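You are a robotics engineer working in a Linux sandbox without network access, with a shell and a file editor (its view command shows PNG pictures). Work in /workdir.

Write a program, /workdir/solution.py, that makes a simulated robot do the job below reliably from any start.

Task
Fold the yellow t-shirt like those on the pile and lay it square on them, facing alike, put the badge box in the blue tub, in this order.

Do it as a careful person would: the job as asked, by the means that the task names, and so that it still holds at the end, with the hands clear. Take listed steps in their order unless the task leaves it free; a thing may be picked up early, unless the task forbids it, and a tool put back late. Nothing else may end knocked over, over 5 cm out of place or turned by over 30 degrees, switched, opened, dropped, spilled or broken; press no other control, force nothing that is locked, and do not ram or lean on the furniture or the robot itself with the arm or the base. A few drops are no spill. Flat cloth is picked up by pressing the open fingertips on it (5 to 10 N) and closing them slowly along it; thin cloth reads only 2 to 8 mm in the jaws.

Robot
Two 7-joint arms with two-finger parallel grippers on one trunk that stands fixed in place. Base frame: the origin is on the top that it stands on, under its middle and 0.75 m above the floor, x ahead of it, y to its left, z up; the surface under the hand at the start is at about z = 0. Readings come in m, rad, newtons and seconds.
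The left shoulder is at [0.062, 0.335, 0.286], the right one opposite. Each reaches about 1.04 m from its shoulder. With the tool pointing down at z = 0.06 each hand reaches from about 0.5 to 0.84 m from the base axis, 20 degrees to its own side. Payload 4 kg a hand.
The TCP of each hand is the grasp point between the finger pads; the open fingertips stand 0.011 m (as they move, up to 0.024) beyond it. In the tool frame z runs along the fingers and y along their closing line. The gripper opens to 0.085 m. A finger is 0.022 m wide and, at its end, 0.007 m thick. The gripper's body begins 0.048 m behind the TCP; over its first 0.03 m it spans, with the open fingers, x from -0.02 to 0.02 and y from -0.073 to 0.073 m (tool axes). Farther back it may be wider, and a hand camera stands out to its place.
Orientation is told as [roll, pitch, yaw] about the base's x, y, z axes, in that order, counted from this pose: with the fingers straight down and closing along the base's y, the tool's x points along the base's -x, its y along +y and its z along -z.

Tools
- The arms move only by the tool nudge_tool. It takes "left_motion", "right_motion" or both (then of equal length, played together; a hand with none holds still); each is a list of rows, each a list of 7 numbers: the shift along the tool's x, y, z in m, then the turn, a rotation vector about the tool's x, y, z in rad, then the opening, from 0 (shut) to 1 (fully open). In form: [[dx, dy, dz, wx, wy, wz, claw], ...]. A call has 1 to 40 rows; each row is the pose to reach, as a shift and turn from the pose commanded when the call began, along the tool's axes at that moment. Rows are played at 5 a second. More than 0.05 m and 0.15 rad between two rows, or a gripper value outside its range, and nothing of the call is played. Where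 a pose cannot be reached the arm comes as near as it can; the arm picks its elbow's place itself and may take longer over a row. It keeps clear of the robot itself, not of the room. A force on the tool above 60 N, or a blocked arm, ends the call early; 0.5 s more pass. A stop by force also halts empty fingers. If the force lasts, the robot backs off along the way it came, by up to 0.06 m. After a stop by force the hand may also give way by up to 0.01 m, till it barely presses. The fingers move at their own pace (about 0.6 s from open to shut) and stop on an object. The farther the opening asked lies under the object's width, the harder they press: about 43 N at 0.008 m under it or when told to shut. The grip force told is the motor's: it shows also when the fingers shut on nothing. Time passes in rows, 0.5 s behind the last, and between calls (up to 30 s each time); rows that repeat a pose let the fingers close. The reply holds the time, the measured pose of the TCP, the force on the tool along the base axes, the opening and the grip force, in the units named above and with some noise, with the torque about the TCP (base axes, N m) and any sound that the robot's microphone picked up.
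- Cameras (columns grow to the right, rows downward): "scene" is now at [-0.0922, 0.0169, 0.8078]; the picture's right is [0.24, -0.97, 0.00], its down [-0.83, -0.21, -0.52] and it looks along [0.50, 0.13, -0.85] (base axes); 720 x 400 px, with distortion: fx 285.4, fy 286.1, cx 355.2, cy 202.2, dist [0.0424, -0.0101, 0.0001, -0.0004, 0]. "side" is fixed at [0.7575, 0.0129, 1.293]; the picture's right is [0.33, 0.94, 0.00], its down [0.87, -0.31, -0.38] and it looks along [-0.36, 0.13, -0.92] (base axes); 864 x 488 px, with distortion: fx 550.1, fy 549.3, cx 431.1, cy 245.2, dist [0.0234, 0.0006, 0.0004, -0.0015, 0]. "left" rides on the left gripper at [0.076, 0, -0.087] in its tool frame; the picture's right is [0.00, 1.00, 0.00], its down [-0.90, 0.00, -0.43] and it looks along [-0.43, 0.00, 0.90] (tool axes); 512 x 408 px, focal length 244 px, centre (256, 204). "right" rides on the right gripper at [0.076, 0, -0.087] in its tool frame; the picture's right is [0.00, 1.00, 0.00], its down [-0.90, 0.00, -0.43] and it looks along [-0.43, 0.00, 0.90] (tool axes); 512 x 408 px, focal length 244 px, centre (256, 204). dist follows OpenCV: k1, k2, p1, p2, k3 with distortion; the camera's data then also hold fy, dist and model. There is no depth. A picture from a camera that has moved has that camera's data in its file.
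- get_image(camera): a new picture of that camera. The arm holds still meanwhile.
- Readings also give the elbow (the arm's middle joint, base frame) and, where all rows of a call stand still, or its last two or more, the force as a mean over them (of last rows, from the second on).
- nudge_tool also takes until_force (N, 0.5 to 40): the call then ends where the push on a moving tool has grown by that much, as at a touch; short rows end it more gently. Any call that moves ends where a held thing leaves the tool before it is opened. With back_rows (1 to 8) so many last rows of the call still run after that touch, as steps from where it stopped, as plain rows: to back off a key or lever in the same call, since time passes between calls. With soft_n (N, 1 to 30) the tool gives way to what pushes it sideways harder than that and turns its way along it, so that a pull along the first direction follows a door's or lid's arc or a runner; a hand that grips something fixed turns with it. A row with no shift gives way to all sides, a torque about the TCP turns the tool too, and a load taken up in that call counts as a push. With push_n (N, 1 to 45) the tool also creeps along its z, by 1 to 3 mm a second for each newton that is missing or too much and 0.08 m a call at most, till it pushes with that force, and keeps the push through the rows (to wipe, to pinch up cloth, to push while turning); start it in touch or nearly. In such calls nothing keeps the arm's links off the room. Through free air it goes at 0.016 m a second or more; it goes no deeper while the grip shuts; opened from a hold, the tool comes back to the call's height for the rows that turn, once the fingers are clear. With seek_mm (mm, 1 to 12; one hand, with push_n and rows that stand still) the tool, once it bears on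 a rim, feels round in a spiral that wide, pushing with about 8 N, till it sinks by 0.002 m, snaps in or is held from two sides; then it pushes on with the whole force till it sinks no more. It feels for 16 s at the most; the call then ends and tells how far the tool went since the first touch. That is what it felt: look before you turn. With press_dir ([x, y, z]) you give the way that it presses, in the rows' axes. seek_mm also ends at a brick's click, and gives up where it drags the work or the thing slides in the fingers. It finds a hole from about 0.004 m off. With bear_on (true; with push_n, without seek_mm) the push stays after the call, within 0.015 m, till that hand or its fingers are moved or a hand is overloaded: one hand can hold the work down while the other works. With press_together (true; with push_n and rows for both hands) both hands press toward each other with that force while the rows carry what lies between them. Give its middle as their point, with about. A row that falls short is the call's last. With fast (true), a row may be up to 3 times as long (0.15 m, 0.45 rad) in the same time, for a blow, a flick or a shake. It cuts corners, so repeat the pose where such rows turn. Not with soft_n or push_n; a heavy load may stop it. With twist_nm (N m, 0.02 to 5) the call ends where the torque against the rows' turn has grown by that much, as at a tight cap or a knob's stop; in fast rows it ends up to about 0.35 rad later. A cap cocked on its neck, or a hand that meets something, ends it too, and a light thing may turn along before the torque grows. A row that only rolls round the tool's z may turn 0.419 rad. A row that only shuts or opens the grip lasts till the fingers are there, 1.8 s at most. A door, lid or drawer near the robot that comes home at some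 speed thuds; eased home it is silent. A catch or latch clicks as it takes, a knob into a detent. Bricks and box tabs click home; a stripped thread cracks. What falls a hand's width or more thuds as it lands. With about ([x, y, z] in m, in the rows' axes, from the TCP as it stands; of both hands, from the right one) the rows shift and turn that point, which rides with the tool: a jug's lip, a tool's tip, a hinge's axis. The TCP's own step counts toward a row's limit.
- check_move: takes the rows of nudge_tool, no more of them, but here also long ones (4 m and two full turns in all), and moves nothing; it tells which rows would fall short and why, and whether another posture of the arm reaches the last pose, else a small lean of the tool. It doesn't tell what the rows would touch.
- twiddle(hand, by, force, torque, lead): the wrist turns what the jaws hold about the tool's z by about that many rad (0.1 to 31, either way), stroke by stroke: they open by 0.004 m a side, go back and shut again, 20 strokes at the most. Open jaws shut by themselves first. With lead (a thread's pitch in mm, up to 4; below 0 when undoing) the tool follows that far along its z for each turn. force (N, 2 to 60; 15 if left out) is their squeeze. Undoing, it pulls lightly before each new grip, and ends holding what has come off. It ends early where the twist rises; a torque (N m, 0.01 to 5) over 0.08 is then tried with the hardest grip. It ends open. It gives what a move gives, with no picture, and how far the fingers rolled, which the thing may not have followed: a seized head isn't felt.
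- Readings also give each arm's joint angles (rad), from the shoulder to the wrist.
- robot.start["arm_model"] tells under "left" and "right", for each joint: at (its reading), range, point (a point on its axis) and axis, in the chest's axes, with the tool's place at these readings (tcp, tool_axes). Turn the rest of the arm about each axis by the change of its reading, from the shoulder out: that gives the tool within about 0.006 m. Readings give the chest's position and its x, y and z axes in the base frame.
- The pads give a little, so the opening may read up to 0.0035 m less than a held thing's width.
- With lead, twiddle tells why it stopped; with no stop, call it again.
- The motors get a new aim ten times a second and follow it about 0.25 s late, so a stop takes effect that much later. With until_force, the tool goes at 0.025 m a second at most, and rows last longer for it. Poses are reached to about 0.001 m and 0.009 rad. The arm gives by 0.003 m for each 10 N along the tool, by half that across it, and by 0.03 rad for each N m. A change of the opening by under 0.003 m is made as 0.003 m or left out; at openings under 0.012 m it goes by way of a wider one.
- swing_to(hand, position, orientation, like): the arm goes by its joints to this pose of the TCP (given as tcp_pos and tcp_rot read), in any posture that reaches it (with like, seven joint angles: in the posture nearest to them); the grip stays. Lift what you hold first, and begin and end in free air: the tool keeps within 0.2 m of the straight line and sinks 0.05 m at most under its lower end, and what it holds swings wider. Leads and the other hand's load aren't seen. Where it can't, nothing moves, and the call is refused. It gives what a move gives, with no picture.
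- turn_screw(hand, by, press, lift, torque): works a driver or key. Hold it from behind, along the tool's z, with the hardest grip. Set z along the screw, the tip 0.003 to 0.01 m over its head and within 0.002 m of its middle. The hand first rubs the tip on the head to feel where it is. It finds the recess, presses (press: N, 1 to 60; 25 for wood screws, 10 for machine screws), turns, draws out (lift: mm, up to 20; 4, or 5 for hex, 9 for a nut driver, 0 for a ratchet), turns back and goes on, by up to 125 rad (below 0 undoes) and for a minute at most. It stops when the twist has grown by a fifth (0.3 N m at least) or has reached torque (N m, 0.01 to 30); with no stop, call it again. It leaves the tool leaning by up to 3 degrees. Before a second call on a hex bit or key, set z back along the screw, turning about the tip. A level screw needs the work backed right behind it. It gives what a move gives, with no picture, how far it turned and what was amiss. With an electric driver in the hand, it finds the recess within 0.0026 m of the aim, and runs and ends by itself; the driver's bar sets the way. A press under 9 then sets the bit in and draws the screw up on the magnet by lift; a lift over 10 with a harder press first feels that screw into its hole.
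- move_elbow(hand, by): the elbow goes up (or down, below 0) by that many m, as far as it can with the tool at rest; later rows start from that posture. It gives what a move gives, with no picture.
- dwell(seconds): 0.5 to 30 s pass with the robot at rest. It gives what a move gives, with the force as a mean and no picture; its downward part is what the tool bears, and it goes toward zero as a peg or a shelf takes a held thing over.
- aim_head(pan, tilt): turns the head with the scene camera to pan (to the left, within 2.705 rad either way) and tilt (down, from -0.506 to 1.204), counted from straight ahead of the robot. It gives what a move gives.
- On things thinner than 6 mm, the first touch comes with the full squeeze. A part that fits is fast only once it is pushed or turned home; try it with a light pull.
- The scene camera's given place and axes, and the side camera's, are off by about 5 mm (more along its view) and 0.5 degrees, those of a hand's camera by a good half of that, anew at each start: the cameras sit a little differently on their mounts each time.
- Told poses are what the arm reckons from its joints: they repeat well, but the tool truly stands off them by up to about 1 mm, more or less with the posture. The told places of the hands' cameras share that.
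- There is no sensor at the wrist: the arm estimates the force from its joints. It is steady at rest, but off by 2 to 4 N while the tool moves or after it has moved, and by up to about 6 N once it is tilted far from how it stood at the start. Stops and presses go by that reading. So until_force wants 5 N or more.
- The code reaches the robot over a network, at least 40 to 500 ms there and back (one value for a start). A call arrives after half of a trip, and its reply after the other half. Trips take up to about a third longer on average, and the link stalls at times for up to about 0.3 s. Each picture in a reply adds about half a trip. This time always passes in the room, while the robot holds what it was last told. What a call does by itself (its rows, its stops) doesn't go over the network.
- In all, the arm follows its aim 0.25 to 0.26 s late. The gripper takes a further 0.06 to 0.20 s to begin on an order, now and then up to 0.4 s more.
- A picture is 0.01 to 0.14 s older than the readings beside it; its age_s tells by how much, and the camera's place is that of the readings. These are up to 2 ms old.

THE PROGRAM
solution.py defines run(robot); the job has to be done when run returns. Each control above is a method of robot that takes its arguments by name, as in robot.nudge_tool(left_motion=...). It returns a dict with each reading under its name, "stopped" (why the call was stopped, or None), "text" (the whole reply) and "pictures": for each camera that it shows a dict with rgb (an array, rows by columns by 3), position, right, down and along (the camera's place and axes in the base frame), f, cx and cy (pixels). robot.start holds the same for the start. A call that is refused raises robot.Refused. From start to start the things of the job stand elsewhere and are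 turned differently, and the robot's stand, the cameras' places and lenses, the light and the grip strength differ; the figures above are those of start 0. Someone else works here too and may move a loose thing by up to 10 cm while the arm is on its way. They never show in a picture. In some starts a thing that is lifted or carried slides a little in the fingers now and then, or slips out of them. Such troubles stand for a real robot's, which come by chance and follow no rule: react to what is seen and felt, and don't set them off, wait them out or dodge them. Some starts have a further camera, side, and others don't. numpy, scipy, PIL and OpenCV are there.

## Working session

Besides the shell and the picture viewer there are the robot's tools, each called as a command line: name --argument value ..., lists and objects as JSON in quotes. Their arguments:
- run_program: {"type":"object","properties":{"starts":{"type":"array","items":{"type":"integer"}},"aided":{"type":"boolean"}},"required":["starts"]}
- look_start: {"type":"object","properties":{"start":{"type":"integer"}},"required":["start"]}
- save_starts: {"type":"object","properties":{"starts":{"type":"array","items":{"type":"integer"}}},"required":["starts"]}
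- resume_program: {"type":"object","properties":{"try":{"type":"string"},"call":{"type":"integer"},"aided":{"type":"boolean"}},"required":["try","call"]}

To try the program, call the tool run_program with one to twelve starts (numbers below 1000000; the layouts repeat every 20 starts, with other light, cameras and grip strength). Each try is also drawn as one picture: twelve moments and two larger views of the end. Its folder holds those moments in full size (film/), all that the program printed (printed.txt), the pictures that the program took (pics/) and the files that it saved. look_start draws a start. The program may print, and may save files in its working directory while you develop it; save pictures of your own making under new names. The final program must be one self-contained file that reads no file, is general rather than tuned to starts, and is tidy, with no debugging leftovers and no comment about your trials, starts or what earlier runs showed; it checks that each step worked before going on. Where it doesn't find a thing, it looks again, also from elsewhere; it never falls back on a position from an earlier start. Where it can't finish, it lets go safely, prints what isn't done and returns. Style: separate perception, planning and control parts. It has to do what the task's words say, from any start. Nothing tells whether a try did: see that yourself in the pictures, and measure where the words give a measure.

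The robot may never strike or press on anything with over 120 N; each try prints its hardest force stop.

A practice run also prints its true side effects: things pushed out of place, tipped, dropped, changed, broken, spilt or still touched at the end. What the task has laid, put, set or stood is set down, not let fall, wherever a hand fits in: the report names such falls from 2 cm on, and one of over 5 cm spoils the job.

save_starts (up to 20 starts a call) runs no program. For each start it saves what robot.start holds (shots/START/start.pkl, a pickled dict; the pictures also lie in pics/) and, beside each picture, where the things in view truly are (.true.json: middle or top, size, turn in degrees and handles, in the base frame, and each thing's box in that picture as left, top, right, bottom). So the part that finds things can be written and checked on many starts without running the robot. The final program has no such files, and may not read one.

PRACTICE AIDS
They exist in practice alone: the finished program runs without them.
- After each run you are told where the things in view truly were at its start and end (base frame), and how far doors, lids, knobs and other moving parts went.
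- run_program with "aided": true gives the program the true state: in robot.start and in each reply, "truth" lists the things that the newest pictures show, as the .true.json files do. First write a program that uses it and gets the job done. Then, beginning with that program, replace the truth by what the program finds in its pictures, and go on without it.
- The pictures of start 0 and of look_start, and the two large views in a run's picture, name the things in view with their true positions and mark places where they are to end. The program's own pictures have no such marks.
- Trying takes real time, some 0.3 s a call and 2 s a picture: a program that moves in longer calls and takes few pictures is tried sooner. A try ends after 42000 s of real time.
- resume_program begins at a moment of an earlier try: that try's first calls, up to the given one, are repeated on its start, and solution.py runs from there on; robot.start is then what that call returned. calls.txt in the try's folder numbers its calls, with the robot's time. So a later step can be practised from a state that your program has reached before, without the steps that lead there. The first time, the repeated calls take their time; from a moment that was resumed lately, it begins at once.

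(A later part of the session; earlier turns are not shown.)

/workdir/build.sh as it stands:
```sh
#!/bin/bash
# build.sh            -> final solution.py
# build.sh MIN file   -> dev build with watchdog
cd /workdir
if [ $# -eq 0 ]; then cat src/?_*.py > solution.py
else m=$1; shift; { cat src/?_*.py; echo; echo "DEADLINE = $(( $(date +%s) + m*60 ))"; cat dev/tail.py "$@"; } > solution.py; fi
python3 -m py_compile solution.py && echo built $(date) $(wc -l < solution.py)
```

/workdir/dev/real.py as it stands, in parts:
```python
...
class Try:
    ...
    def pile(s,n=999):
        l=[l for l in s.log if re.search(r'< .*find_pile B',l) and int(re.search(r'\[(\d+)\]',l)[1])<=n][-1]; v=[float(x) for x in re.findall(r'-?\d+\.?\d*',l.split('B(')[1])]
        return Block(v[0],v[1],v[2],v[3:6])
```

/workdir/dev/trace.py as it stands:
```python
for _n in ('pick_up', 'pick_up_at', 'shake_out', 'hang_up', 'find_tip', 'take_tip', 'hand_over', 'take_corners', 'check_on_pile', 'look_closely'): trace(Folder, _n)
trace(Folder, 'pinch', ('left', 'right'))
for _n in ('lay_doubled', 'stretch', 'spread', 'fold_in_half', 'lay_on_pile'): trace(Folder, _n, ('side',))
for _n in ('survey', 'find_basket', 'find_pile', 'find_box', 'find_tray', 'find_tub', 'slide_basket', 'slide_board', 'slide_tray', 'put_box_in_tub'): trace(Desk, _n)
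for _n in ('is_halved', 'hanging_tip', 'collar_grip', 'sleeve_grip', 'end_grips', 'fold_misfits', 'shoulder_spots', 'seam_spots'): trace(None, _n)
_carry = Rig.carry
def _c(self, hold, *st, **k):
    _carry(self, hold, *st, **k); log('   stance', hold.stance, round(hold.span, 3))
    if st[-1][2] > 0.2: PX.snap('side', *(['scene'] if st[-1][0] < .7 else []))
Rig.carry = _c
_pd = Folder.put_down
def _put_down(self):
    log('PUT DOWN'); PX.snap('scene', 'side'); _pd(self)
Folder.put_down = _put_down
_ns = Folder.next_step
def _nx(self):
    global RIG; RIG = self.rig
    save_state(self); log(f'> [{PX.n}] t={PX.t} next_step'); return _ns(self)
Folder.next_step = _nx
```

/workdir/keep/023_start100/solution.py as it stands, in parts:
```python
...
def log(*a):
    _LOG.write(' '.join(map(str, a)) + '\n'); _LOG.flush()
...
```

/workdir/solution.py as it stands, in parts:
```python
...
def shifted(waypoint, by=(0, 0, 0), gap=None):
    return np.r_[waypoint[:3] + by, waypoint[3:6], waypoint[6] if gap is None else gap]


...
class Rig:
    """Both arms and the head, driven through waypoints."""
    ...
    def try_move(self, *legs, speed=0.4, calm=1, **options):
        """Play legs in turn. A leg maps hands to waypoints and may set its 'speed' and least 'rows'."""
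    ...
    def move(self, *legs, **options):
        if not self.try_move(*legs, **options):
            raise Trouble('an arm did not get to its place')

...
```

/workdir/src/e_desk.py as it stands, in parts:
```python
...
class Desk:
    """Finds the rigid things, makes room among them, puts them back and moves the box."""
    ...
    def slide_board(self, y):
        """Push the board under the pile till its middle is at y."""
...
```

```bash
cd /workdir; nproc; cat src/?_*.py > /tmp/v18.py; diff -u /tmp/solution_v17.py /tmp/v18.py; cat dev/tail.py; cat sim/devtest2.py | head -60
```

```text
2
--- /tmp/solution_v17.py	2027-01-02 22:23:33.395304208 +0000
+++ /tmp/v18.py	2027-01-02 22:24:42.316555068 +0000
@@ -852,6 +852,9 @@
     def force(self, hand):
         return np.array(self.state[hand + '_force'], float)
 
+    def overloaded(self):
+        return 'force' in (self.state['stopped'] or '') or max(norm(self.force(hand)) for hand in HANDS) > 15
+
     def tip(self, hand):
         return self.now[hand][:3].copy()
 
@@ -980,7 +983,7 @@
         for _ in range(3):
             if self.play(tracks):
                 return
-            if not all(self.holds_cloth(hand) and norm(self.force(hand)) < 15 for hand in HANDS):
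+            if self.overloaded() or not all(self.holds_cloth(hand) for hand in HANDS):
                 break
             reached = sum(np.linalg.norm(tracks[hand][:, :3] - self.tip(hand), axis=1) for hand in HANDS).argmin()
             tracks = {hand: track[min(reached + 1, len(track) - 1):] for hand, track in tracks.items()}
@@ -1032,7 +1035,10 @@
 PILE_NEAR = 0.325               # y of the pile's middle where both hands reach over it
 FREE_UP_TO = 0.40               # y up to which the table is needed for the shirt
 FREE_FROM = 0.195               # x from which on the fingers are clear of what lies round the arms' feet
-SLIDING_FORCE = 25.0            # N; what takes more is stuck
+RUN_UPS = (0.035, 0.06, 0.09)   # how far from what they are to push the fingers try to come down
+SINK = 0.003                    # how much lower they go on their way to it
+BRUSHING = -0.0015              # z of fingertips that brush the table, so as not to slip over the thin board
+SLIDING_FORCE = 25.0            # N; if the board takes more, something has caught
 OTHER_LOOKS = (((0.0, 0.0), 0.0), ((0.03, -0.06), 0.08), ((-0.06, 0.05), 0.08), ((0.0, -0.12), 0.14))
 
 
@@ -1106,40 +1112,45 @@
 
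     # ---------------------------------------------------------------- sliding
 
-    def push(self, hand, x, start, end, z, yaw):
-        """Push along y with both open fingertips, no farther than it goes easily; give the y that they get to."""
-        rig = self.rig
-        down, there = (upright(hand, (x, y, z - tip_shortfall(OPEN)), yaw, OPEN) for y in (start, end))
-        rig.hop({hand: shifted(down, (0, 0, 0.08))}, clearance=0.18)
-        rig.try_move({hand: down}, speed=0.025, until_force=8)
-        if rig.tip(hand)[2] < down[2] + 0.003:
-            rig.try_move({hand: down}, {hand: there}, speed=0.1, until_force=SLIDING_FORCE)
-        reached, back = rig.tip(hand)[1], shifted(rig.now[hand], (0, 0.012 * np.sign(start - end), 0))
-        rig.move({hand: back}, {hand: shifted(back, (0, 0, 0.18))})
-        return reached
+    def push(self, hand, start, end, z, yaw, **options):
+        """Push with both open fingertips from a point to another, mainly along y; give the point that they get to."""
+        def waypoint(point, height):
+            return upright(hand, at_height(point, height - tip_shortfall(OPEN)), yaw, OPEN)
+
+        rig, way = self.rig, np.array([0, np.sign(end[1] - start[1])])
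+        for run_up in RUN_UPS:
+            down = waypoint(start - run_up * way, z + SINK)
+            rig.hop({hand: shifted(down, (0, 0, 0.08))}, clearance=0.18)
+            rig.try_move({hand: down}, speed=0.025, until_force=8)
+            if rig.tip(hand)[2] < down[2] + 0.003:
+                rig.try_move({hand: down}, {hand: waypoint(start, z)}, {hand: waypoint(end, z)}, speed=0.1, **options)
+                reached, back = rig.tip(hand)[:2], shifted(rig.now[hand], (*(-0.012 * way), SINK))
+                rig.move({hand: back}, {hand: shifted(back, (0, 0, 0.18))})
+                return reached
+        raise Trouble('the fingers do not get down beside what is to be pushed')
 
     def slide_basket(self, y):
         """Push the basket's left wall from outside or inside till its middle is at y."""
-        for _ in range(4):
+        for _ in range(5):
             basket = self.find_basket()
-            self.homes.setdefault('basket', basket.origin.copy())
+            goal = np.array([self.homes.setdefault('basket', basket.origin)[0], y])
             if abs(basket.origin[1] - y) < 0.022:
                 return
-            side = np.sign(basket.origin[1] - y)
-            x, now = basket.origin
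-            wall = BASKET[1] / 2 + side * (FINGER_WIDTH / 2 + 0.002)
-            basket.origin[1] = self.push('right', x, now + wall + side * 0.022, y + wall, 0.016, 90.0) - wall
+            wall = (0, BASKET[1] / 2 + np.sign(basket.origin[1] - y) * (FINGER_WIDTH / 2 + 0.002))
+            basket.origin = self.push('right', basket.origin + wall, goal + wall, 0.014, 90.0) - wall
         raise Trouble('the basket does not slide')
 
     def slide_board(self, y):
         """Push the board under the pile till its middle is at y."""
-        for _ in range(4):
-            x, now = self.find_pile(self.pile.origin, self.pile.top).origin
-            if abs(now - y) < 0.035:
+        goal = np.array([self.homes['pile'][0], y])
+        for _ in range(6):
+            pile = self.find_pile(self.pile.origin, self.pile.top)
+            if abs(pile.origin[1] - y) < 0.035:
                 return
-            side = np.sign(now - y)
-            edge = side * (BOARD[1] + FINGER_WIDTH) / 2
-            self.pile.origin[1] = self.push('left', x, now + edge + side * 0.025, y + edge, 0.0015, 90.0 * side) - edge
+            side = np.sign(pile.origin[1] - y)
+            edge = (0, side * (BOARD[1] + FINGER_WIDTH) / 2)
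+            pile.origin = self.push('left', pile.origin + edge, goal + edge, BRUSHING, 90.0 * side,
+                                    until_force=SLIDING_FORCE) - edge
         raise Trouble('the board does not slide')
 
     def bring_pile_up_to(self, shirt_end):
@@ -1262,6 +1273,7 @@
 TIP_GUESSES = ((0.03, 0.01), (0.035, 0.06), (0.035, -0.035), (0.05, 0.03))     # rise and depth
 DOUBLING = ((0.73, 0.155, 0.5, 90), (0.235, 0.155, 0.015, 90))     # stances that lay the shirt doubled
 DOUBLED_SPAN = 0.73             # between the hands then
+FINGER_ROOM = 0.02              # from the middle of a fingertip to the end of the free part of the table
 DOUBLED_AREA = 0.17             # it covers less if it is wound round its fold
 SPREAD_Y, HALVED_X = 0.045, 0.48    # where the middle line of the flat and of the halved shirt lies
 # (x, z) of the shoulders: the shirt hangs beyond the table and is drawn over its edge, which flattens it.
@@ -1449,13 +1461,20 @@
         rig.move(*wheel(rig.now, end, OTHER[holder]), speed=0.35, calm=5)
         self.require(*HANDS)
 
+    def lay_across(self, hold):
+        """Lay the shirt doubled along the line of a hold, whose hands come down between the basket and the board."""
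+        right, left = self.desk.free_zone()[:, 1] + (FINGER_ROOM, -FINGER_ROOM)
+        hold.span = min(hold.span, left - right)
+        middle = np.clip(DOUBLING[0][1], right + hold.span / 2, left - hold.span / 2)
+        self.rig.carry(hold, *((x, middle, z, line) for x, _, z, line in DOUBLING), calm=3)
+        self.release(*HANDS)
+
     def lay_doubled(self, holder, height=HIGHEST_HOLD, has_corner=False):
         """Hang the shirt up, take it by two corners and lay it doubled along that diagonal, which bares the shoulders."""
         self.hang_up(holder, height)
         self.tried.clear()
         self.take_corners(holder, has_corner)
-        self.rig.carry(Hold(self.rig.now), *DOUBLING, calm=3)
-        self.release(*HANDS)
+        self.lay_across(Hold(self.rig.now))
 
     def shake_out(self, cloth, place, fold=None, height=0.0):
         """Take the shirt by the best spot that shows and lay it doubled. Its place and its fold may be unknown."""
@@ -1480,8 +1499,7 @@
         rig.carry(hold, (0.45, y, 0.28, line), (x, y, z - 0.04, line))
         rig.tauten(hold, DOUBLED_SPAN)
         self.require(*HANDS)
-        rig.carry(hold, *DOUBLING, calm=3)
-        self.release(*HANDS)
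+        self.lay_across(hold)
 
     # ---------------------------------------------------------------- spreading and folding
 


# ======================================================================== DEV ONLY
import json as _json, os as _os, time as _time, traceback as _tb, pickle as _pickle
np.set_printoptions(precision=3, suppress=True, linewidth=200)
_LOG = open('log.txt', 'w'); _J = open('calls.jsonl', 'w')
try: LANE = int(_os.getcwd().rsplit('start', 1)[1].split('_')[0])
except Exception: LANE = 0
_print = print
def log(*a):
    _LOG.write(' '.join(map(str, a)) + '\n'); _LOG.flush()
def print(*a):
    log('PRINT', *a); _print(*a)
class Stop(BaseException): pass
class Proxy:
    def __init__(s, robot):
        s.r = robot; s.start = robot.start; s.Refused = robot.Refused; s.n = 0; s.t = robot.start.get('t', 0); s.side = 'side' in robot.start.get('pictures', {}) or _os.path.exists('pics/000_side.png')
        s.truth = {}; s.deadline = DEADLINE; s.note('start', {}, {k: v for k, v in robot.start.items() if k != 'arm_model'})
    def note(s, name, kw, r):
        _J.write(_json.dumps({'n': s.n, 'name': name, 'kw': kw, 'r': {k: v for k, v in r.items() if k != 'pictures'}}, default=lambda o: np.asarray(o).tolist()) + '\n'); _J.flush()
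        for t in r.get('truth') or []: s.truth[t['name']] = t
    def __getattr__(s, name):
        def call(**kw):
            if _time.time() > s.deadline: raise Stop()
            t = _time.time()
            try: r = getattr(s.r, name)(**kw)
            except s.Refused as e:
                log(f'   REFUSED {name} {e}'); _J.write(_json.dumps({'n': s.n, 'name': name, 'kw': kw, 'refused': str(e)}, default=lambda o: np.asarray(o).tolist()) + '\n'); raise
            s.n += 1; s.note(name, kw, r); hands = [h for h in HANDS if h + '_motion' in kw or kw.get('hand') == h]
            opt = {k: v for k, v in kw.items() if k in ('fast', 'push_n', 'until_force', 'camera')}
            rows = len(kw[hands[0] + '_motion']) if name == 'nudge_tool' else ''
            dt = r.get('t', s.t) - s.t; s.t = r.get('t', s.t)
            log(f"   [{s.n}] {name} {rows} {opt or ''} t={s.t} dt={dt:.1f} real={_time.time() - t:.0f} {_time.strftime('%H:%M')}", ('STOP ' + r['stopped'][:150]) if r.get('stopped') else '')
            for h in hands:
                log(f"        {h[0]} {np.array(r[h + '_tcp_pos'])} F{np.array(r[h + '_force'])} w={r[h + '_width']} g={r[h + '_grip_force']} q{np.round(r[h + '_joint angles'], 1)}")
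            extra = [l for l in r.get('text', '').split('\n') if l and not l.startswith(('t:', 'left_', 'right_', 'chest', 'head pan', 'left joints', 'right joints', 'stopped')) and name != 'get_image']
            if extra: log('        TEXT', ' | '.join(extra)[:400])
            return r
        return call
    def snap(s, *cams):
        for c in cams:
            if c != 'side' or s.side: s.get_image(camera=c)
def brief(x):
    if isinstance(x, Block): return f'B({x.origin} {x.angle:.0f} {x.size})'
    if isinstance(x, Place): return f'P({x.origin} {x.angle:.0f})'
    if isinstance(x, (tuple, list)): return '(' + ','.join(map(brief, x)) + ')'
    if isinstance(x, float): return f'{x:.3f}'
    return str(x) if isinstance(x, (str, int, np.ndarray, type(None), np.bool_)) else ''
PX = None
def trace(owner, name, after=()):
    fn = getattr(owner, name) if owner else globals()[name]
    def w(*a, **k):
        if owner in (Folder, Desk): log(f'> [{PX.n}] {name}')
        try: r = fn(*a, **k)
        except Trouble as e:
            log(f'< [{PX.n}] t={PX.t} {name} TROUBLE {e}'); raise
        log(f'< [{PX.n}] t={PX.t} {name} {brief(r)}')
        PX.snap(*after)
        return r
    setattr(owner, name, w) if owner else globals().__setitem__(name, w)
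def _wrapfind(name, attr):
    fn = getattr(Cloth, name)
    def f(self, *a):
        pl = fn(self, *a); m = getattr(self, attr, 9)
        im = np.dstack([self.mask * 200, self.ink * 255, ~self.seen * 100]).astype(np.uint8)
        if pl: cv2.polylines(im, [np.rint(((pl.world(np.vstack([top_edge(np.linspace(-.374, .374, 60)), [(.235, .25), (.235, .365), (-.235, .365), (-.235, .25)]])) - TABLE[0]) / CELL)[:, ::-1]).astype(np.int32)], True, (0, 255, 255))
        im = im[::-1, ::-1].copy(); cv2.putText(im, f'{LANE}:{PX.n} {name[5:]} {m:.4f}', (4, 350), 0, .8, (0, 255, 0), 2); cv2.imwrite(f'm{PX.n:03d}_{name[5:]}.png', im)
        log(f'  {name} {m:.4f} {brief(pl)} area {self.area:.3f}')
        return pl
    setattr(Cloth, name, f)
_wrapfind('find_neck', 'neck_misfit'); _wrapfind('find_print', 'print_misfit')
def save_state(folder):
    log(f'STATE {PX.n} ' + repr(_pickle.dumps(({k: (v if not isinstance(v, Block) else ('B', *v.origin, v.angle, tuple(v.size), v.foot)) for k, v in folder.desk.__dict__.items() if k not in ('rig', 'ink')}, folder.rig.now, folder.tried)).hex()))
    np.save('ink.npy', folder.desk.ink)
_run = run
def run(robot):
    global PX
    PX = Proxy(robot); log('LANE', LANE, _time.ctime())
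    try: dev_run(PX)
    except Stop: log('STOPPED', _time.ctime())
    except Exception: log(_tb.format_exc())
    log('END', PX.t, _time.ctime())
"""run the dev build in the stand-in, with the shirt put into the halved state before each fold step that needs it"""
import os,sys,shutil
os.environ['OMP_NUM_THREADS']=os.environ['OPENBLAS_NUM_THREADS']='1'
from world import *
cv2.setNumThreads(1)
n=int(sys.argv[1]); out=f'/workdir/sim/o/000_start{n}'; shutil.rmtree(out,ignore_errors=True); os.makedirs(out); os.chdir(out)
R=Robot(n,out=out,**{'lb':.016,'comp':.03,**eval('dict('+','.join(sys.argv[2:])+')')})
g={'__name__':'sol'}; exec(compile(open('/workdir/solution.py').read(),'solution.py','exec'),g)
def halved(o=(.48,-.19),ang=0,fold=.365,skew=0):
    r=.008; u,v=-C.UV[:,0],C.UV[:,1]; s=v-(fold-r)-skew*u; a=np.clip(s/r,0,np.pi)
    V=np.where(s>0,fold-r+skew*u+r*np.sin(a)-np.maximum(s-np.pi*r,0),v); z=r*(1+np.cos(a))
    C.POS[:,:2]=g['Place'](*o,ang).world(np.c_[u,V]); C.POS[:,2]=.002+z; C.DV[:]=0; R.quiet=0; R.idle(1.5)
F=g['Folder']; _ft=F.take_tip
def _take_tip(self,holder):
    R.rehang(holder); R.idle(.4); return _ft(self,holder)
F.take_tip=_take_tip
_ld=F.lay_doubled
def ld(self,*a): _ld(self,*a); halved()
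F.lay_doubled=ld
_fo=F.fold
def fo(self): halved(); _fo(self)
F.fold=fo
_sq=g['_sq']; g['_sq']=lambda *a:(_sq(*a),True)[1]
g['run'](R); print({k:(np.round(T.c-T.c0,3).tolist()) for k,T in R.th.items()},'sim',round(R.t),'awake',round(R.awake),R.warnings[:10])
```

```bash
cd /workdir; sed -n '/^def run/,$p' src/f_shirt.py; grep -n "desk\.\(slide\|put_back\|bring\|make_room\)" src/f_shirt.py; grep -c "held thing left" keep/02[23]_start*/calls.jsonl; grep -c "held thing left" keep/019_start*/calls.txt
```

```text
def run(robot):
    rig = Rig(robot)
    desk = Desk(rig)
    folder = Folder(rig, desk)
    to_do = [('find the things', lambda: persist(desk.survey, rig.withdraw)),
             ('make room', lambda: persist(desk.make_room, desk.let_go)),
             ('fold the shirt onto the pile', folder.fold),
             ('put the moved things back', lambda: persist(desk.put_back, desk.let_go)),
             ('put the badge box in the tub', lambda: persist(desk.put_box_in_tub, desk.let_go)),
             ('take the hands away', rig.withdraw)]
    for index, (_, step) in enumerate(to_do):
        try:
            step()
        except Trouble as trouble:
            print(f'Giving up: {trouble}. Not done: ' + ', '.join(name for name, _ in to_do[index:]) + '.')
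            return
    print('The badge box is in the tub, and the shirt is on the pile'
          + ('.' if folder.neat else ', but not done neatly.'))
128:            self.desk.slide_board(self.desk.homes['pile'][1])
318:                desk.bring_pile_up_to(whole.points[whole.mask][:, 1].max() + 0.012)
358:             ('make room', lambda: persist(desk.make_room, desk.let_go)),
360:             ('put the moved things back', lambda: persist(desk.put_back, desk.let_go)),
keep/022_start100/calls.jsonl:0
keep/022_start101/calls.jsonl:0
keep/022_start102/calls.jsonl:0
keep/022_start104/calls.jsonl:0
keep/022_start105/calls.jsonl:0
keep/022_start107/calls.jsonl:0
keep/022_start108/calls.jsonl:0
keep/022_start109/calls.jsonl:0
keep/022_start111/calls.jsonl:0
keep/022_start30/calls.jsonl:0
keep/022_start35/calls.jsonl:0
keep/022_start4/calls.jsonl:0
keep/023_start100/calls.jsonl:0
keep/023_start101/calls.jsonl:0
keep/023_start104/calls.jsonl:0
keep/023_start105/calls.jsonl:0
keep/023_start107/calls.jsonl:1
keep/023_start108/calls.jsonl:0
keep/023_start109/calls.jsonl:0
keep/023_start30/calls.jsonl:0
keep/023_start35/calls.jsonl:1
keep/023_start4/calls.jsonl:0
keep/019_start100/calls.txt:0
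keep/019_start101/calls.txt:0
keep/019_start102/calls.txt:0
keep/019_start103/calls.txt:0
keep/019_start104/calls.txt:0
keep/019_start105/calls.txt:0
keep/019_start106/calls.txt:0
keep/019_start107/calls.txt:0
keep/019_start108/calls.txt:0
keep/019_start109/calls.txt:0
keep/019_start110/calls.txt:0
keep/019_start111/calls.txt:0
```

```bash
cd /workdir; python3 - <<'E'
p='src/e_desk.py'; s=open(p).read()
old="""                rig.move({hand: back}, {hand: shifted(back, (0, 0, 0.18))})
                return reached
"""
new="""                clear = shifted(back, (0, 0, 0.18))
                if not rig.try_move({hand: back}, {hand: clear}):
                    rig.move({hand: clear})
                return reached
"""
assert old in s; open(p,'w').write(s.replace(old,new))
E
cat > dev/p3.py <<'E'
def dev_run(robot):
    rig = Rig(robot); desk = Desk(rig)
    for name, step in (('survey', desk.survey), ('room', desk.make_room), ('out', lambda: desk.slide_board(0.40)), ('back', desk.put_back)):
        step(); log('RESULT', name, robot.t, 'pile', desk.pile.origin, 'basket', desk.basket.origin if desk.basket else None)
E
./build.sh 100000 dev/trace.py dev/b4.py; cp solution.py /tmp/standin.py
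sed 's#/workdir/solution.py#/tmp/standin.py#' sim/devtest2.py > sim/devtest2s.py
(cd sim; nohup nice -n 19 timeout 700 python3 devtest2s.py 3 > /tmp/standin3.txt 2>&1 &)
./build.sh 10 dev/p3.py; sed -n 120,130p src/f_shirt.py; sed -n 290,350p src/f_shirt.py
```

```text
built Sat Jan 2 22:25:41 UTC 2027 1766
built Sat Jan 2 22:25:41 UTC 2027 1726
        return hand

    def hang_up(self, holder, height):
        """Raise the shirt clear of the table, which is then cleared, and make the other hand ready."""
        rig, taker = self.rig, OTHER[holder]
        rig.move({holder: overhead(holder, rig.tip(holder))}, {holder: hanging_pose(holder, height)}, speed=0.35, calm=6)
        self.require(holder)
        if holder == 'right' and not self.desk.board_is_home():
            self.desk.slide_board(self.desk.homes['pile'][1])
        rig.turn_level(taker, reaching_in(taker, (0.6, 0.1 * SIDE[taker], 0.35), 0.2, OPEN))


    def check_on_pile(self):
        """Tell whether the shirt stays on the pile; if it does not lie square, begin it anew."""
        desk, pile = self.desk, self.desk.pile
        views = self.look_at_pile()
        cloth = Cloth(views[:1], None, pile.top + FOLDED_HEIGHT)
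        place = cloth.find_print(desk.ink)
        self.neat = bool(place) and lies_square(Relief(views, pile), place, pile)
        if self.neat or self.steps > LAST_FRESH_START:
            desk.pile = Block(*pile.origin, pile.angle, pile.size + (0, 0, FOLDED_HEIGHT))
            return True
        print('Trying again: the shirt does not lie square.')
        self.shake_out(cloth, place or collar_place(pile), height=pile.top)
        return False

    def next_step(self):
        """Do what the shirt, as it lies, needs next; tell whether it is then on the pile."""
        desk = self.desk
        whole = self.survey()
        if self.was_over_pile and whole.area < 0.015:
            return self.check_on_pile()
        if not whole.area:
            raise Trouble('the shirt is not to be seen')
        place = whole.find_print(desk.ink)
        if place and abs(place.angle) < 35:
            cloth = self.look_closely(place.world((0, 0.22)), place.angle + 90)
            place = cloth.find_print(desk.ink)
            if place and is_halved(cloth, place, desk.pile) and self.may_try('lay on pile'):
                desk.bring_pile_up_to(whole.points[whole.mask][:, 1].max() + 0.012)
                self.lay_on_pile(cloth, place)
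                return self.check_on_pile()
        fold = whole.find_fold(desk.free_zone()) if desk.board_is_home() else None
        neck = whole.find_neck(fold) if fold else None
        if neck and whole.shows_ink():
            place = place or neck
        if neck and not place and self.may_try('spread'):
            self.spread(whole, neck)
            self.fold_in_half()
        elif fold and not place and whole.area > DOUBLED_AREA and self.may_try('stretch', 2):
            self.stretch(fold)
        else:
            self.shake_out(whole, place, fold)
        return False

    def may_try(self, step, times=3):
        """Allow a step only so many times since the shirt was last shaken out."""
        self.tried.append(step)
        return self.tried.count(step) <= times

    def fold(self):
        while self.steps < MOST_STEPS:
            self.steps += 1
            try:
                if self.next_step():
                    return
            except Trouble as trouble:
                print(f'Trying again: {trouble}.')
                self.put_down()
        raise Trouble('the shirt could not be folded')
```

run_program --starts '[100,107,108,112,113,114,115,116,117,118]' --aided true

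```text
start 100: the program ran to its end; ended at 135 s after 50 calls; force stops 0; side effects: shirt basket was pushed out of place; fair tee is still touched; picture: runs/025_start100/film.png
truly, at the start (base frame, m): yellow t-shirt middle [0.398, -0.129, 0.05], its own corners (two of the hem, then the upper outer ends) [[0.357, -0.226, 0.006], [0.374, -0.195, 0.006], [0.438, -0.226, 0.035], [0.425, -0.224, 0.008]], the middle of its top edge [0.42, -0.07, 0.083], 13% lying open; badge box middle [0.669, 0.55, 0.019], turned 81.0 degrees; fair tub top [0.657, 0.706, 0.004], turned 88.0 degrees; shirt basket middle [0.404, -0.125, 0.03], turned 90.0 degrees; folded yellow t-shirt middle [0.376, 0.734, 0.035], turned 93.0 degrees; folded yellow t-shirt middle [0.372, 0.728, 0.015], turned 90.0 degrees; helper tray middle [0.669, 0.55, 0.005], turned 77.0 degrees; shirt board middle [0.378, 0.732, 0.003], turned 91.0 degrees; blue tub middle [0.657, 0.706, 0.018], turned 88.0 degrees
truly, at the end (base frame, m): yellow t-shirt middle [0.397, -0.37, 0.036], its own corners (two of the hem, then the upper outer ends) [[0.355, -0.478, 0.006], [0.374, -0.445, 0.006], [0.445, -0.467, 0.051], [0.422, -0.472, 0.019]], the middle of its top edge [0.418, -0.307, 0.027], 13% lying open; badge box middle [0.669, 0.55, 0.019], turned 81.0 degrees; fair tub top [0.657, 0.706, 0.004], turned 88.0 degrees; shirt basket middle [0.404, -0.374, 0.03], turned 90.0 degrees; folded yellow t-shirt middle [0.376, 0.726, 0.035], turned 91.0 degrees; folded yellow t-shirt middle [0.371, 0.725, 0.015], turned 89.0 degrees; shirt board middle [0.378, 0.727, 0.003], turned 90.0 degrees

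start 107: the program ran to its end; ended at 136 s after 61 calls; force stops 0; side effects: shirt basket was pushed out of place; helper tray was pushed out of place; fair tee is still touched; picture: runs/025_start107/film.png
truly, at the start (base frame, m): yellow t-shirt middle [0.404, -0.125, 0.05], its own corners (two of the hem, then the upper outer ends) [[0.358, -0.22, 0.006], [0.377, -0.19, 0.006], [0.439, -0.223, 0.035], [0.426, -0.221, 0.008]], the middle of its top edge [0.429, -0.067, 0.083], 12% lying open; badge box middle [0.653, 0.451, 0.019], turned 50.0 degrees; fair tub top [0.66, 0.702, 0.004], turned 94.0 degrees; shirt basket middle [0.41, -0.121, 0.03], turned 87.0 degrees; helper tray middle [0.653, 0.451, 0.005], turned 46.0 degrees; folded yellow t-shirt middle [0.376, 0.732, 0.035], turned 91.0 degrees; folded yellow t-shirt middle [0.37, 0.728, 0.015], turned 89.0 degrees
truly, at the end (base frame, m): yellow t-shirt middle [0.407, -0.371, 0.036], its own corners (two of the hem, then the upper outer ends) [[0.365, -0.479, 0.006], [0.383, -0.446, 0.006], [0.453, -0.469, 0.049], [0.431, -0.473, 0.018]], the middle of its top edge [0.428, -0.306, 0.029], 13% lying open; badge box middle [0.667, 0.546, 0.019], turned 50.0 degrees; fair tub top [0.66, 0.702, 0.004], turned 94.0 degrees; shirt basket middle [0.413, -0.375, 0.03], turned 90.0 degrees; folded yellow t-shirt middle [0.376, 0.72, 0.035], turned 91.0 degrees; folded yellow t-shirt middle [0.371, 0.721, 0.015], turned 89.0 degrees; shirt board middle [0.377, 0.726, 0.003], turned 90.0 degrees

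start 108: the program ran to its end; ended at 120 s after 50 calls; force stops 0; side effects: shirt basket is still touched; fair tee is still touched; picture: runs/025_start108/film.png
truly, at the start (base frame, m): yellow t-shirt middle [0.391, -0.126, 0.05], its own corners (two of the hem, then the upper outer ends) [[0.354, -0.225, 0.006], [0.37, -0.194, 0.006], [0.435, -0.221, 0.035], [0.422, -0.221, 0.008]], the middle of its top edge [0.411, -0.066, 0.083], 12% lying open; badge box middle [0.653, 0.507, 0.019], turned -117.0 degrees; fair tub top [0.662, 0.683, 0.004], turned 94.0 degrees; shirt basket middle [0.397, -0.123, 0.03], turned 93.0 degrees; yellow plug middle [0.147, 0.425, 0.012], turned -91.0 degrees
truly, at the end (base frame, m): yellow t-shirt middle [0.386, -0.107, 0.038], its own corners (two of the hem, then the upper outer ends) [[0.34, -0.215, 0.006], [0.361, -0.18, 0.006], [0.429, -0.207, 0.039], [0.408, -0.212, 0.02]], the middle of its top edge [0.411, -0.033, 0.038], 13% lying open; badge box middle [0.653, 0.507, 0.019], turned -117.0 degrees; fair tub top [0.662, 0.683, 0.004], turned 94.0 degrees; shirt basket middle [0.395, -0.125, 0.03], turned 89.0 degrees; folded yellow t-shirt middle [0.378, 0.717, 0.035], turned 90.0 degrees; folded yellow t-shirt middle [0.373, 0.718, 0.015], turned 88.0 degrees; shirt board middle [0.379, 0.723, 0.003], turned 90.0 degrees

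start 112: the program ran to its end; ended at 119 s after 50 calls; force stops 0; side effects: shirt basket is still touched; fair tee is still touched; picture: runs/025_start112/film.png
truly, at the start (base frame, m): yellow t-shirt middle [0.403, -0.105, 0.05], its own corners (two of the hem, then the upper outer ends) [[0.356, -0.2, 0.006], [0.375, -0.17, 0.006], [0.437, -0.204, 0.035], [0.424, -0.202, 0.008]], the middle of its top edge [0.428, -0.047, 0.083], 12% lying open; badge box middle [0.669, 0.47, 0.019], turned -57.0 degrees; fair tub top [0.647, 0.7, 0.004], turned 90.0 degrees; shirt basket middle [0.409, -0.102, 0.03], turned 87.0 degrees; helper tray middle [0.669, 0.47, 0.005], turned -61.0 degrees; folded yellow t-shirt middle [0.376, 0.732, 0.035], turned 91.0 degrees; folded yellow t-shirt middle [0.37, 0.728, 0.015], turned 89.0 degrees; yellow plug middle [0.147, 0.425, 0.012], turned -91.0 degrees; shirt board middle [0.377, 0.73, 0.003], turned 90.0 degrees; blue plug middle [0.113, 0.455, 0.011], turned -178.0 degrees; blue tub middle [0.647, 0.7, 0.018], turned 90.0 degrees; yellow lead middle [0.147, 0.635, 0.007]
truly, at the end (base frame, m): yellow t-shirt middle [0.401, -0.084, 0.038], its own corners (two of the hem, then the upper outer ends) [[0.355, -0.19, 0.006], [0.376, -0.156, 0.006], [0.442, -0.184, 0.039], [0.422, -0.19, 0.022]], the middle of its top edge [0.424, -0.016, 0.036], 13% lying open; badge box middle [0.669, 0.47, 0.019], turned -57.0 degrees; fair tub top [0.647, 0.7, 0.004], turned 90.0 degrees; shirt basket middle [0.411, -0.101, 0.03], turned 89.0 degrees; folded yellow t-shirt middle [0.376, 0.726, 0.035], turned 91.0 degrees; folded yellow t-shirt middle [0.37, 0.724, 0.015], turned 89.0 degrees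; shirt board middle [0.376, 0.727, 0.003], turned 90.0 degrees

start 113: the program ran to its end; ended at 141 s after 55 calls; force stops 0; side effects: shirt basket was pushed out of place; fair tee is still touched; picture: runs/025_start113/film.png
truly, at the start (base frame, m): yellow t-shirt middle [0.41, -0.108, 0.05], its own corners (two of the hem, then the upper outer ends) [[0.358, -0.2, 0.006], [0.378, -0.171, 0.006], [0.438, -0.209, 0.035], [0.425, -0.206, 0.008]], the middle of its top edge [0.438, -0.052, 0.083], 12% lying open; badge box middle [0.646, 0.547, 0.019], turned 75.0 degrees; fair tub top [0.645, 0.703, 0.004], turned 91.0 degrees; shirt basket middle [0.416, -0.105, 0.03], turned 84.0 degrees; folded yellow t-shirt middle [0.376, 0.732, 0.035], turned 91.0 degrees; folded yellow t-shirt middle [0.37, 0.728, 0.015], turned 89.0 degrees
truly, at the end (base frame, m): yellow t-shirt middle [0.41, -0.371, 0.037], its own corners (two of the hem, then the upper outer ends) [[0.368, -0.479, 0.006], [0.387, -0.445, 0.006], [0.456, -0.467, 0.05], [0.435, -0.472, 0.018]], the middle of its top edge [0.431, -0.307, 0.027], 13% lying open; badge box middle [0.646, 0.547, 0.019], turned 75.0 degrees; fair tub top [0.645, 0.703, 0.004], turned 91.0 degrees; shirt basket middle [0.417, -0.375, 0.03], turned 90.0 degrees; folded yellow t-shirt middle [0.375, 0.726, 0.035], turned 91.0 degrees; folded yellow t-shirt middle [0.37, 0.726, 0.015], turned 89.0 degrees; shirt board middle [0.377, 0.731, 0.003], turned 90.0 degrees

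start 114: the program ran to its end; ended at 116 s after 50 calls; force stops 0; side effects: shirt basket is still touched; fair tee is still touched; picture: runs/025_start114/film.png
truly, at the start (base frame, m): yellow t-shirt middle [0.386, -0.144, 0.05], its own corners (two of the hem, then the upper outer ends) [[0.344, -0.241, 0.006], [0.362, -0.21, 0.006], [0.426, -0.241, 0.035], [0.412, -0.239, 0.008]], the middle of its top edge [0.408, -0.085, 0.083], 13% lying open; badge box middle [0.653, 0.483, 0.019], turned -83.0 degrees; fair tub top [0.655, 0.689, 0.004], turned 85.0 degrees; shirt basket middle [0.392, -0.14, 0.03], turned 90.0 degrees; yellow plug middle [0.147, 0.425, 0.012], turned -91.0 degrees
truly, at the end (base frame, m): yellow t-shirt middle [0.384, -0.119, 0.038], its own corners (two of the hem, then the upper outer ends) [[0.338, -0.227, 0.006], [0.359, -0.192, 0.006], [0.425, -0.219, 0.041], [0.406, -0.227, 0.027]], the middle of its top edge [0.406, -0.051, 0.035], 13% lying open; badge box middle [0.653, 0.483, 0.019], turned -83.0 degrees; fair tub top [0.655, 0.689, 0.004], turned 85.0 degrees; shirt basket middle [0.393, -0.136, 0.03], turned 88.0 degrees; folded yellow t-shirt middle [0.379, 0.732, 0.035], turned 91.0 degrees; folded yellow t-shirt middle [0.373, 0.731, 0.015], turned 89.0 degrees; shirt board middle [0.38, 0.731, 0.003], turned 90.0 degrees

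start 115: the program ran to its end; ended at 136 s after 50 calls; force stops 0; side effects: shirt basket was pushed out of place; fair tee is still touched; picture: runs/025_start115/film.png
truly, at the start (base frame, m): yellow t-shirt middle [0.389, -0.115, 0.05], its own corners (two of the hem, then the upper outer ends) [[0.346, -0.211, 0.006], [0.364, -0.181, 0.006], [0.428, -0.212, 0.035], [0.414, -0.21, 0.008]], the middle of its top edge [0.412, -0.056, 0.083], 12% lying open; badge box middle [0.657, 0.534, 0.019], turned -2.0 degrees; fair tub top [0.656, 0.684, 0.004], turned 83.0 degrees; shirt basket middle [0.395, -0.111, 0.03], turned 89.0 degrees; helper tray middle [0.657, 0.534, 0.005], turned -6.0 degrees; folded yellow t-shirt middle [0.376, 0.732, 0.035], turned 91.0 degrees
truly, at the end (base frame, m): yellow t-shirt middle [0.39, -0.371, 0.037], its own corners (two of the hem, then the upper outer ends) [[0.347, -0.478, 0.006], [0.366, -0.445, 0.006], [0.436, -0.469, 0.05], [0.414, -0.473, 0.018]], the middle of its top edge [0.413, -0.306, 0.031], 13% lying open; badge box middle [0.657, 0.534, 0.019], turned -2.0 degrees; fair tub top [0.656, 0.684, 0.004], turned 83.0 degrees; shirt basket middle [0.397, -0.375, 0.03], turned 90.0 degrees; folded yellow t-shirt middle [0.38, 0.722, 0.035], turned 90.0 degrees; folded yellow t-shirt middle [0.375, 0.722, 0.015], turned 88.0 degrees; shirt board middle [0.381, 0.726, 0.003], turned 90.0 degrees

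start 116: the program ran to its end; ended at 142 s after 61 calls; force stops 0; side effects: shirt basket was pushed out of place; fair tee is still touched; picture: runs/025_start116/film.png
truly, at the start (base frame, m): yellow t-shirt middle [0.392, -0.091, 0.05], its own corners (two of the hem, then the upper outer ends) [[0.349, -0.188, 0.006], [0.367, -0.157, 0.006], [0.43, -0.188, 0.035], [0.417, -0.187, 0.008]], the middle of its top edge [0.415, -0.032, 0.083], 12% lying open; badge box middle [0.657, 0.514, 0.019], turned -84.0 degrees; fair tub top [0.662, 0.7, 0.004], turned 87.0 degrees; shirt basket middle [0.398, -0.087, 0.03], turned 89.0 degrees; folded yellow t-shirt middle [0.376, 0.732, 0.035], turned 91.0 degrees; folded yellow t-shirt middle [0.37, 0.728, 0.015], turned 89.0 degrees; shirt board middle [0.377, 0.73, 0.003], turned 90.0 degrees; yellow plug middle [0.147, 0.425, 0.012], turned -91.0 degrees
truly, at the end (base frame, m): yellow t-shirt middle [0.392, -0.37, 0.038], its own corners (two of the hem, then the upper outer ends) [[0.35, -0.478, 0.006], [0.369, -0.445, 0.006], [0.439, -0.468, 0.05], [0.417, -0.472, 0.019]], the middle of its top edge [0.415, -0.306, 0.031], 13% lying open; badge box middle [0.657, 0.514, 0.019], turned -84.0 degrees; fair tub top [0.662, 0.7, 0.004], turned 87.0 degrees; shirt basket middle [0.4, -0.375, 0.03], turned 90.0 degrees; folded yellow t-shirt middle [0.375, 0.724, 0.035], turned 92.0 degrees; folded yellow t-shirt middle [0.37, 0.723, 0.015], turned 89.0 degrees; shirt board middle [0.376, 0.731, 0.003], turned 90.0 degrees

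start 117: the program ran to its end; ended at 154 s after 61 calls; force stops 0; side effects: helper tray was pushed out of place; shirt basket was pushed out of place; fair tee is still touched; picture: runs/025_start117/film.png
truly, at the start (base frame, m): yellow t-shirt middle [0.402, -0.142, 0.05], its own corners (two of the hem, then the upper outer ends) [[0.361, -0.239, 0.006], [0.378, -0.208, 0.006], [0.442, -0.238, 0.035], [0.428, -0.237, 0.008]], the middle of its top edge [0.423, -0.082, 0.083], 12% lying open; badge box middle [0.643, 0.468, 0.019], turned -149.0 degrees; fair tub top [0.656, 0.7, 0.004], turned 94.0 degrees; shirt basket middle [0.408, -0.138, 0.03], turned 90.0 degrees; helper tray middle [0.643, 0.468, 0.005], turned -153.0 degrees
truly, at the end (base frame, m): yellow t-shirt middle [0.405, -0.371, 0.037], its own corners (two of the hem, then the upper outer ends) [[0.362, -0.479, 0.006], [0.381, -0.446, 0.006], [0.452, -0.467, 0.05], [0.429, -0.473, 0.018]], the middle of its top edge [0.428, -0.307, 0.025], 13% lying open; badge box middle [0.663, 0.545, 0.019], turned -146.0 degrees; fair tub top [0.656, 0.7, 0.004], turned 94.0 degrees; shirt basket middle [0.412, -0.375, 0.03], turned 90.0 degrees; folded yellow t-shirt middle [0.376, 0.724, 0.035], turned 91.0 degrees; folded yellow t-shirt middle [0.372, 0.725, 0.015], turned 88.0 degrees; shirt board middle [0.378, 0.729, 0.003], turned 90.0 degrees

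start 118: the program ran to its end; ended at 120 s after 50 calls; force stops 0; side effects: shirt basket is still touched; fair tee is still touched; picture: runs/025_start118/film.png
truly, at the start (base frame, m): yellow t-shirt middle [0.397, -0.118, 0.05], its own corners (two of the hem, then the upper outer ends) [[0.361, -0.217, 0.006], [0.377, -0.185, 0.006], [0.442, -0.213, 0.035], [0.428, -0.212, 0.008]], the middle of its top edge [0.417, -0.058, 0.083], 12% lying open; badge box middle [0.686, 0.524, 0.019], turned -171.0 degrees; fair tub top [0.667, 0.683, 0.004], turned 90.0 degrees; shirt basket middle [0.403, -0.114, 0.03], turned 93.0 degrees; yellow plug middle [0.147, 0.425, 0.012], turned -91.0 degrees; blue plug middle [0.113, 0.455, 0.011], turned -178.0 degrees; folded yellow t-shirt middle [0.376, 0.739, 0.035], turned 93.0 degrees; folded yellow t-shirt middle [0.372, 0.733, 0.015], turned 90.0 degrees
truly, at the end (base frame, m): yellow t-shirt middle [0.393, -0.097, 0.038], its own corners (two of the hem, then the upper outer ends) [[0.347, -0.204, 0.006], [0.369, -0.169, 0.006], [0.435, -0.198, 0.038], [0.414, -0.204, 0.022]], the middle of its top edge [0.417, -0.032, 0.036], 13% lying open; badge box middle [0.686, 0.524, 0.019], turned -171.0 degrees; fair tub top [0.667, 0.683, 0.004], turned 90.0 degrees; shirt basket middle [0.404, -0.113, 0.03], turned 88.0 degrees; folded yellow t-shirt middle [0.377, 0.729, 0.035], turned 91.0 degrees; folded yellow t-shirt middle [0.372, 0.729, 0.015], turned 88.0 degrees; shirt board middle [0.378, 0.734, 0.003], turned 90.0 degrees
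```

```bash
cd /workdir; cp /tmp/solution_v17.py solution.py; cp -r runs/025_* keep/ 2>/dev/null; for d in runs/025_*; do echo "== $d"; grep -h "RESULT\|Trouble\|STOPPED\|^END" $d/log.txt | cut -c1-130; grep -h "STOP " $d/log.txt | grep -v "until_force': [68]" | cut -c1-170; done; echo; cat /tmp/standin3.txt; tail -5 sim/o/000_start3/log.txt
```

```text
== runs/025_start100
RESULT survey 41.6 pile [0.382 0.73 ] basket None
RESULT room 60.4 pile [0.382 0.73 ] basket [ 0.402 -0.378]
RESULT out 89.3 pile [0.38  0.412] basket [ 0.402 -0.378]
STOPPED Sat Jan  2 22:36:13 2027
END 135.0 Sat Jan  2 22:36:13 2027
   [43] nudge_tool 4 {'fast': True} t=121.0 dt=1.5 real=3 22:32 STOP stopped in row 3 (left hand): the held thing left the tool; the commanded pose is now the measured on
== runs/025_start107
RESULT survey 34.1 pile [0.377 0.73 ] basket None
RESULT room 66.5 pile [0.377 0.73 ] basket [ 0.411 -0.381]
RESULT out 94.9 pile [0.376 0.416] basket [ 0.411 -0.381]
STOPPED Sat Jan  2 22:36:28 2027
END 136.3 Sat Jan  2 22:36:28 2027
== runs/025_start108
RESULT survey 34.4 pile [0.38  0.727] basket None
RESULT room 50.0 pile [0.38  0.727] basket [ 0.396 -0.375]
RESULT out 76.3 pile [0.384 0.416] basket [ 0.396 -0.375]
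STOPPED Sat Jan  2 22:38:26 2027
END 119.6 Sat Jan  2 22:38:26 2027
== runs/025_start112
RESULT survey 36.2 pile [0.383 0.73 ] basket None
RESULT room 51.2 pile [0.383 0.73 ] basket [ 0.411 -0.375]
RESULT out 76.2 pile [0.384 0.415] basket [ 0.411 -0.375]
STOPPED Sat Jan  2 22:38:17 2027
END 119.2 Sat Jan  2 22:38:17 2027
== runs/025_start113
RESULT survey 36.6 pile [0.384 0.735] basket None
RESULT room 53.3 pile [0.384 0.735] basket [ 0.414 -0.375]
RESULT out 82.3 pile [0.381 0.422] basket [ 0.414 -0.375]
STOPPED Sat Jan  2 22:36:07 2027
END 141.1 Sat Jan  2 22:36:07 2027
   [42] nudge_tool 19 {'until_force': 25.0} t=109.4 dt=13.7 real=44 22:32 STOP stopped in row 18 (left hand): the force on the tool changed by as much as was asked; the c
== runs/025_start114
RESULT survey 32.6 pile [0.379 0.735] basket None
RESULT room 47.6 pile [0.379 0.735] basket [ 0.396 -0.375]
RESULT out 73.3 pile [0.382 0.421] basket [ 0.396 -0.375]
STOPPED Sat Jan  2 22:37:51 2027
END 115.6 Sat Jan  2 22:37:51 2027
== runs/025_start115
RESULT survey 43.1 pile [0.38 0.73] basket None
RESULT room 61.2 pile [0.38 0.73] basket [ 0.396 -0.375]
RESULT out 89.8 pile [0.38  0.414] basket [ 0.396 -0.375]
STOPPED Sat Jan  2 22:36:43 2027
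END 135.9 Sat Jan  2 22:36:43 2027
   [43] nudge_tool 4 {'fast': True} t=120.4 dt=1.6 real=4 22:33 STOP stopped in row 3 (left hand): the held thing left the tool; the commanded pose is now the measured on
== runs/025_start116
RESULT survey 33.2 pile [0.378 0.735] basket None
RESULT room 48.2 pile [0.378 0.735] basket [ 0.396 -0.372]
RESULT out 86.4 pile [0.377 0.425] basket [ 0.396 -0.372]
STOPPED Sat Jan  2 22:36:46 2027
END 142.0 Sat Jan  2 22:36:46 2027
   [33] nudge_tool 20 {'until_force': 25.0} t=65.1 dt=8.9 real=25 22:31 STOP stopped in row 12 (left hand): the force on the tool changed by as much as was asked; the com
   [48] nudge_tool 19 {'until_force': 25.0} t=108.0 dt=8.8 real=25 22:32 STOP stopped in row 12 (left hand): the force on the tool changed by as much as was asked; the co
== runs/025_start117
RESULT survey 39.9 pile [0.379 0.732] basket None
RESULT room 78.6 pile [0.379 0.732] basket [ 0.408 -0.375]
RESULT out 109.0 pile [0.378 0.419] basket [ 0.408 -0.375]
STOPPED Sat Jan  2 22:36:41 2027
END 154.1 Sat Jan  2 22:36:41 2027
== runs/025_start118
RESULT survey 34.6 pile [0.378 0.737] basket None
RESULT room 50.6 pile [0.378 0.737] basket [ 0.405 -0.369]
RESULT out 77.4 pile [0.374 0.417] basket [ 0.405 -0.369]
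STOPPED Sat Jan  2 22:38:16 2027
END 120.0 Sat Jan  2 22:38:16 2027

!! [37] t=58.2 hand touches basket 13
!! [38] t=61.6 hand touches basket 14
!! [56] t=105.8 press left 33
!! [88] t=174.4 hand touches basket 15
!! [113] t=208.4 hand touches box 3
The badge box is in the tub, and the shirt is on the pile.
{'basket': [0.0, 0.001, 0.0], 'board': [0.0, -0.006, 0.0], 'pile': [0.0, -0.006, 0.0], 'box': [0.044, 0.211, 0.0], 'tub': [0.0, 0.0, 0.0], 'tray': [0.006, 0.004, 0.0]} sim 224 awake 55 ['!! [37] t=58.2 hand touches basket 13', '!! [38] t=61.6 hand touches basket 14', '!! [56] t=105.8 press left 33', '!! [88] t=174.4 hand touches basket 15', '!! [113] t=208.4 hand touches box 3']
        r [ 0.42  -0.35   0.374] F[ 0.3  1.  -0. ] w=0.085 g=0.0 q[ 0.3  0.1  0.4  1.5 -0.   1.5  0.1]
PRINT The badge box is in the tub, and the shirt is on the pile.
   [122] get_image  {'camera': 'scene'} t=223.8 dt=0.0 real=0 22:26 
FINAL [122] {}
END 223.8 Sat Jan  2 22:26:07 2027
```

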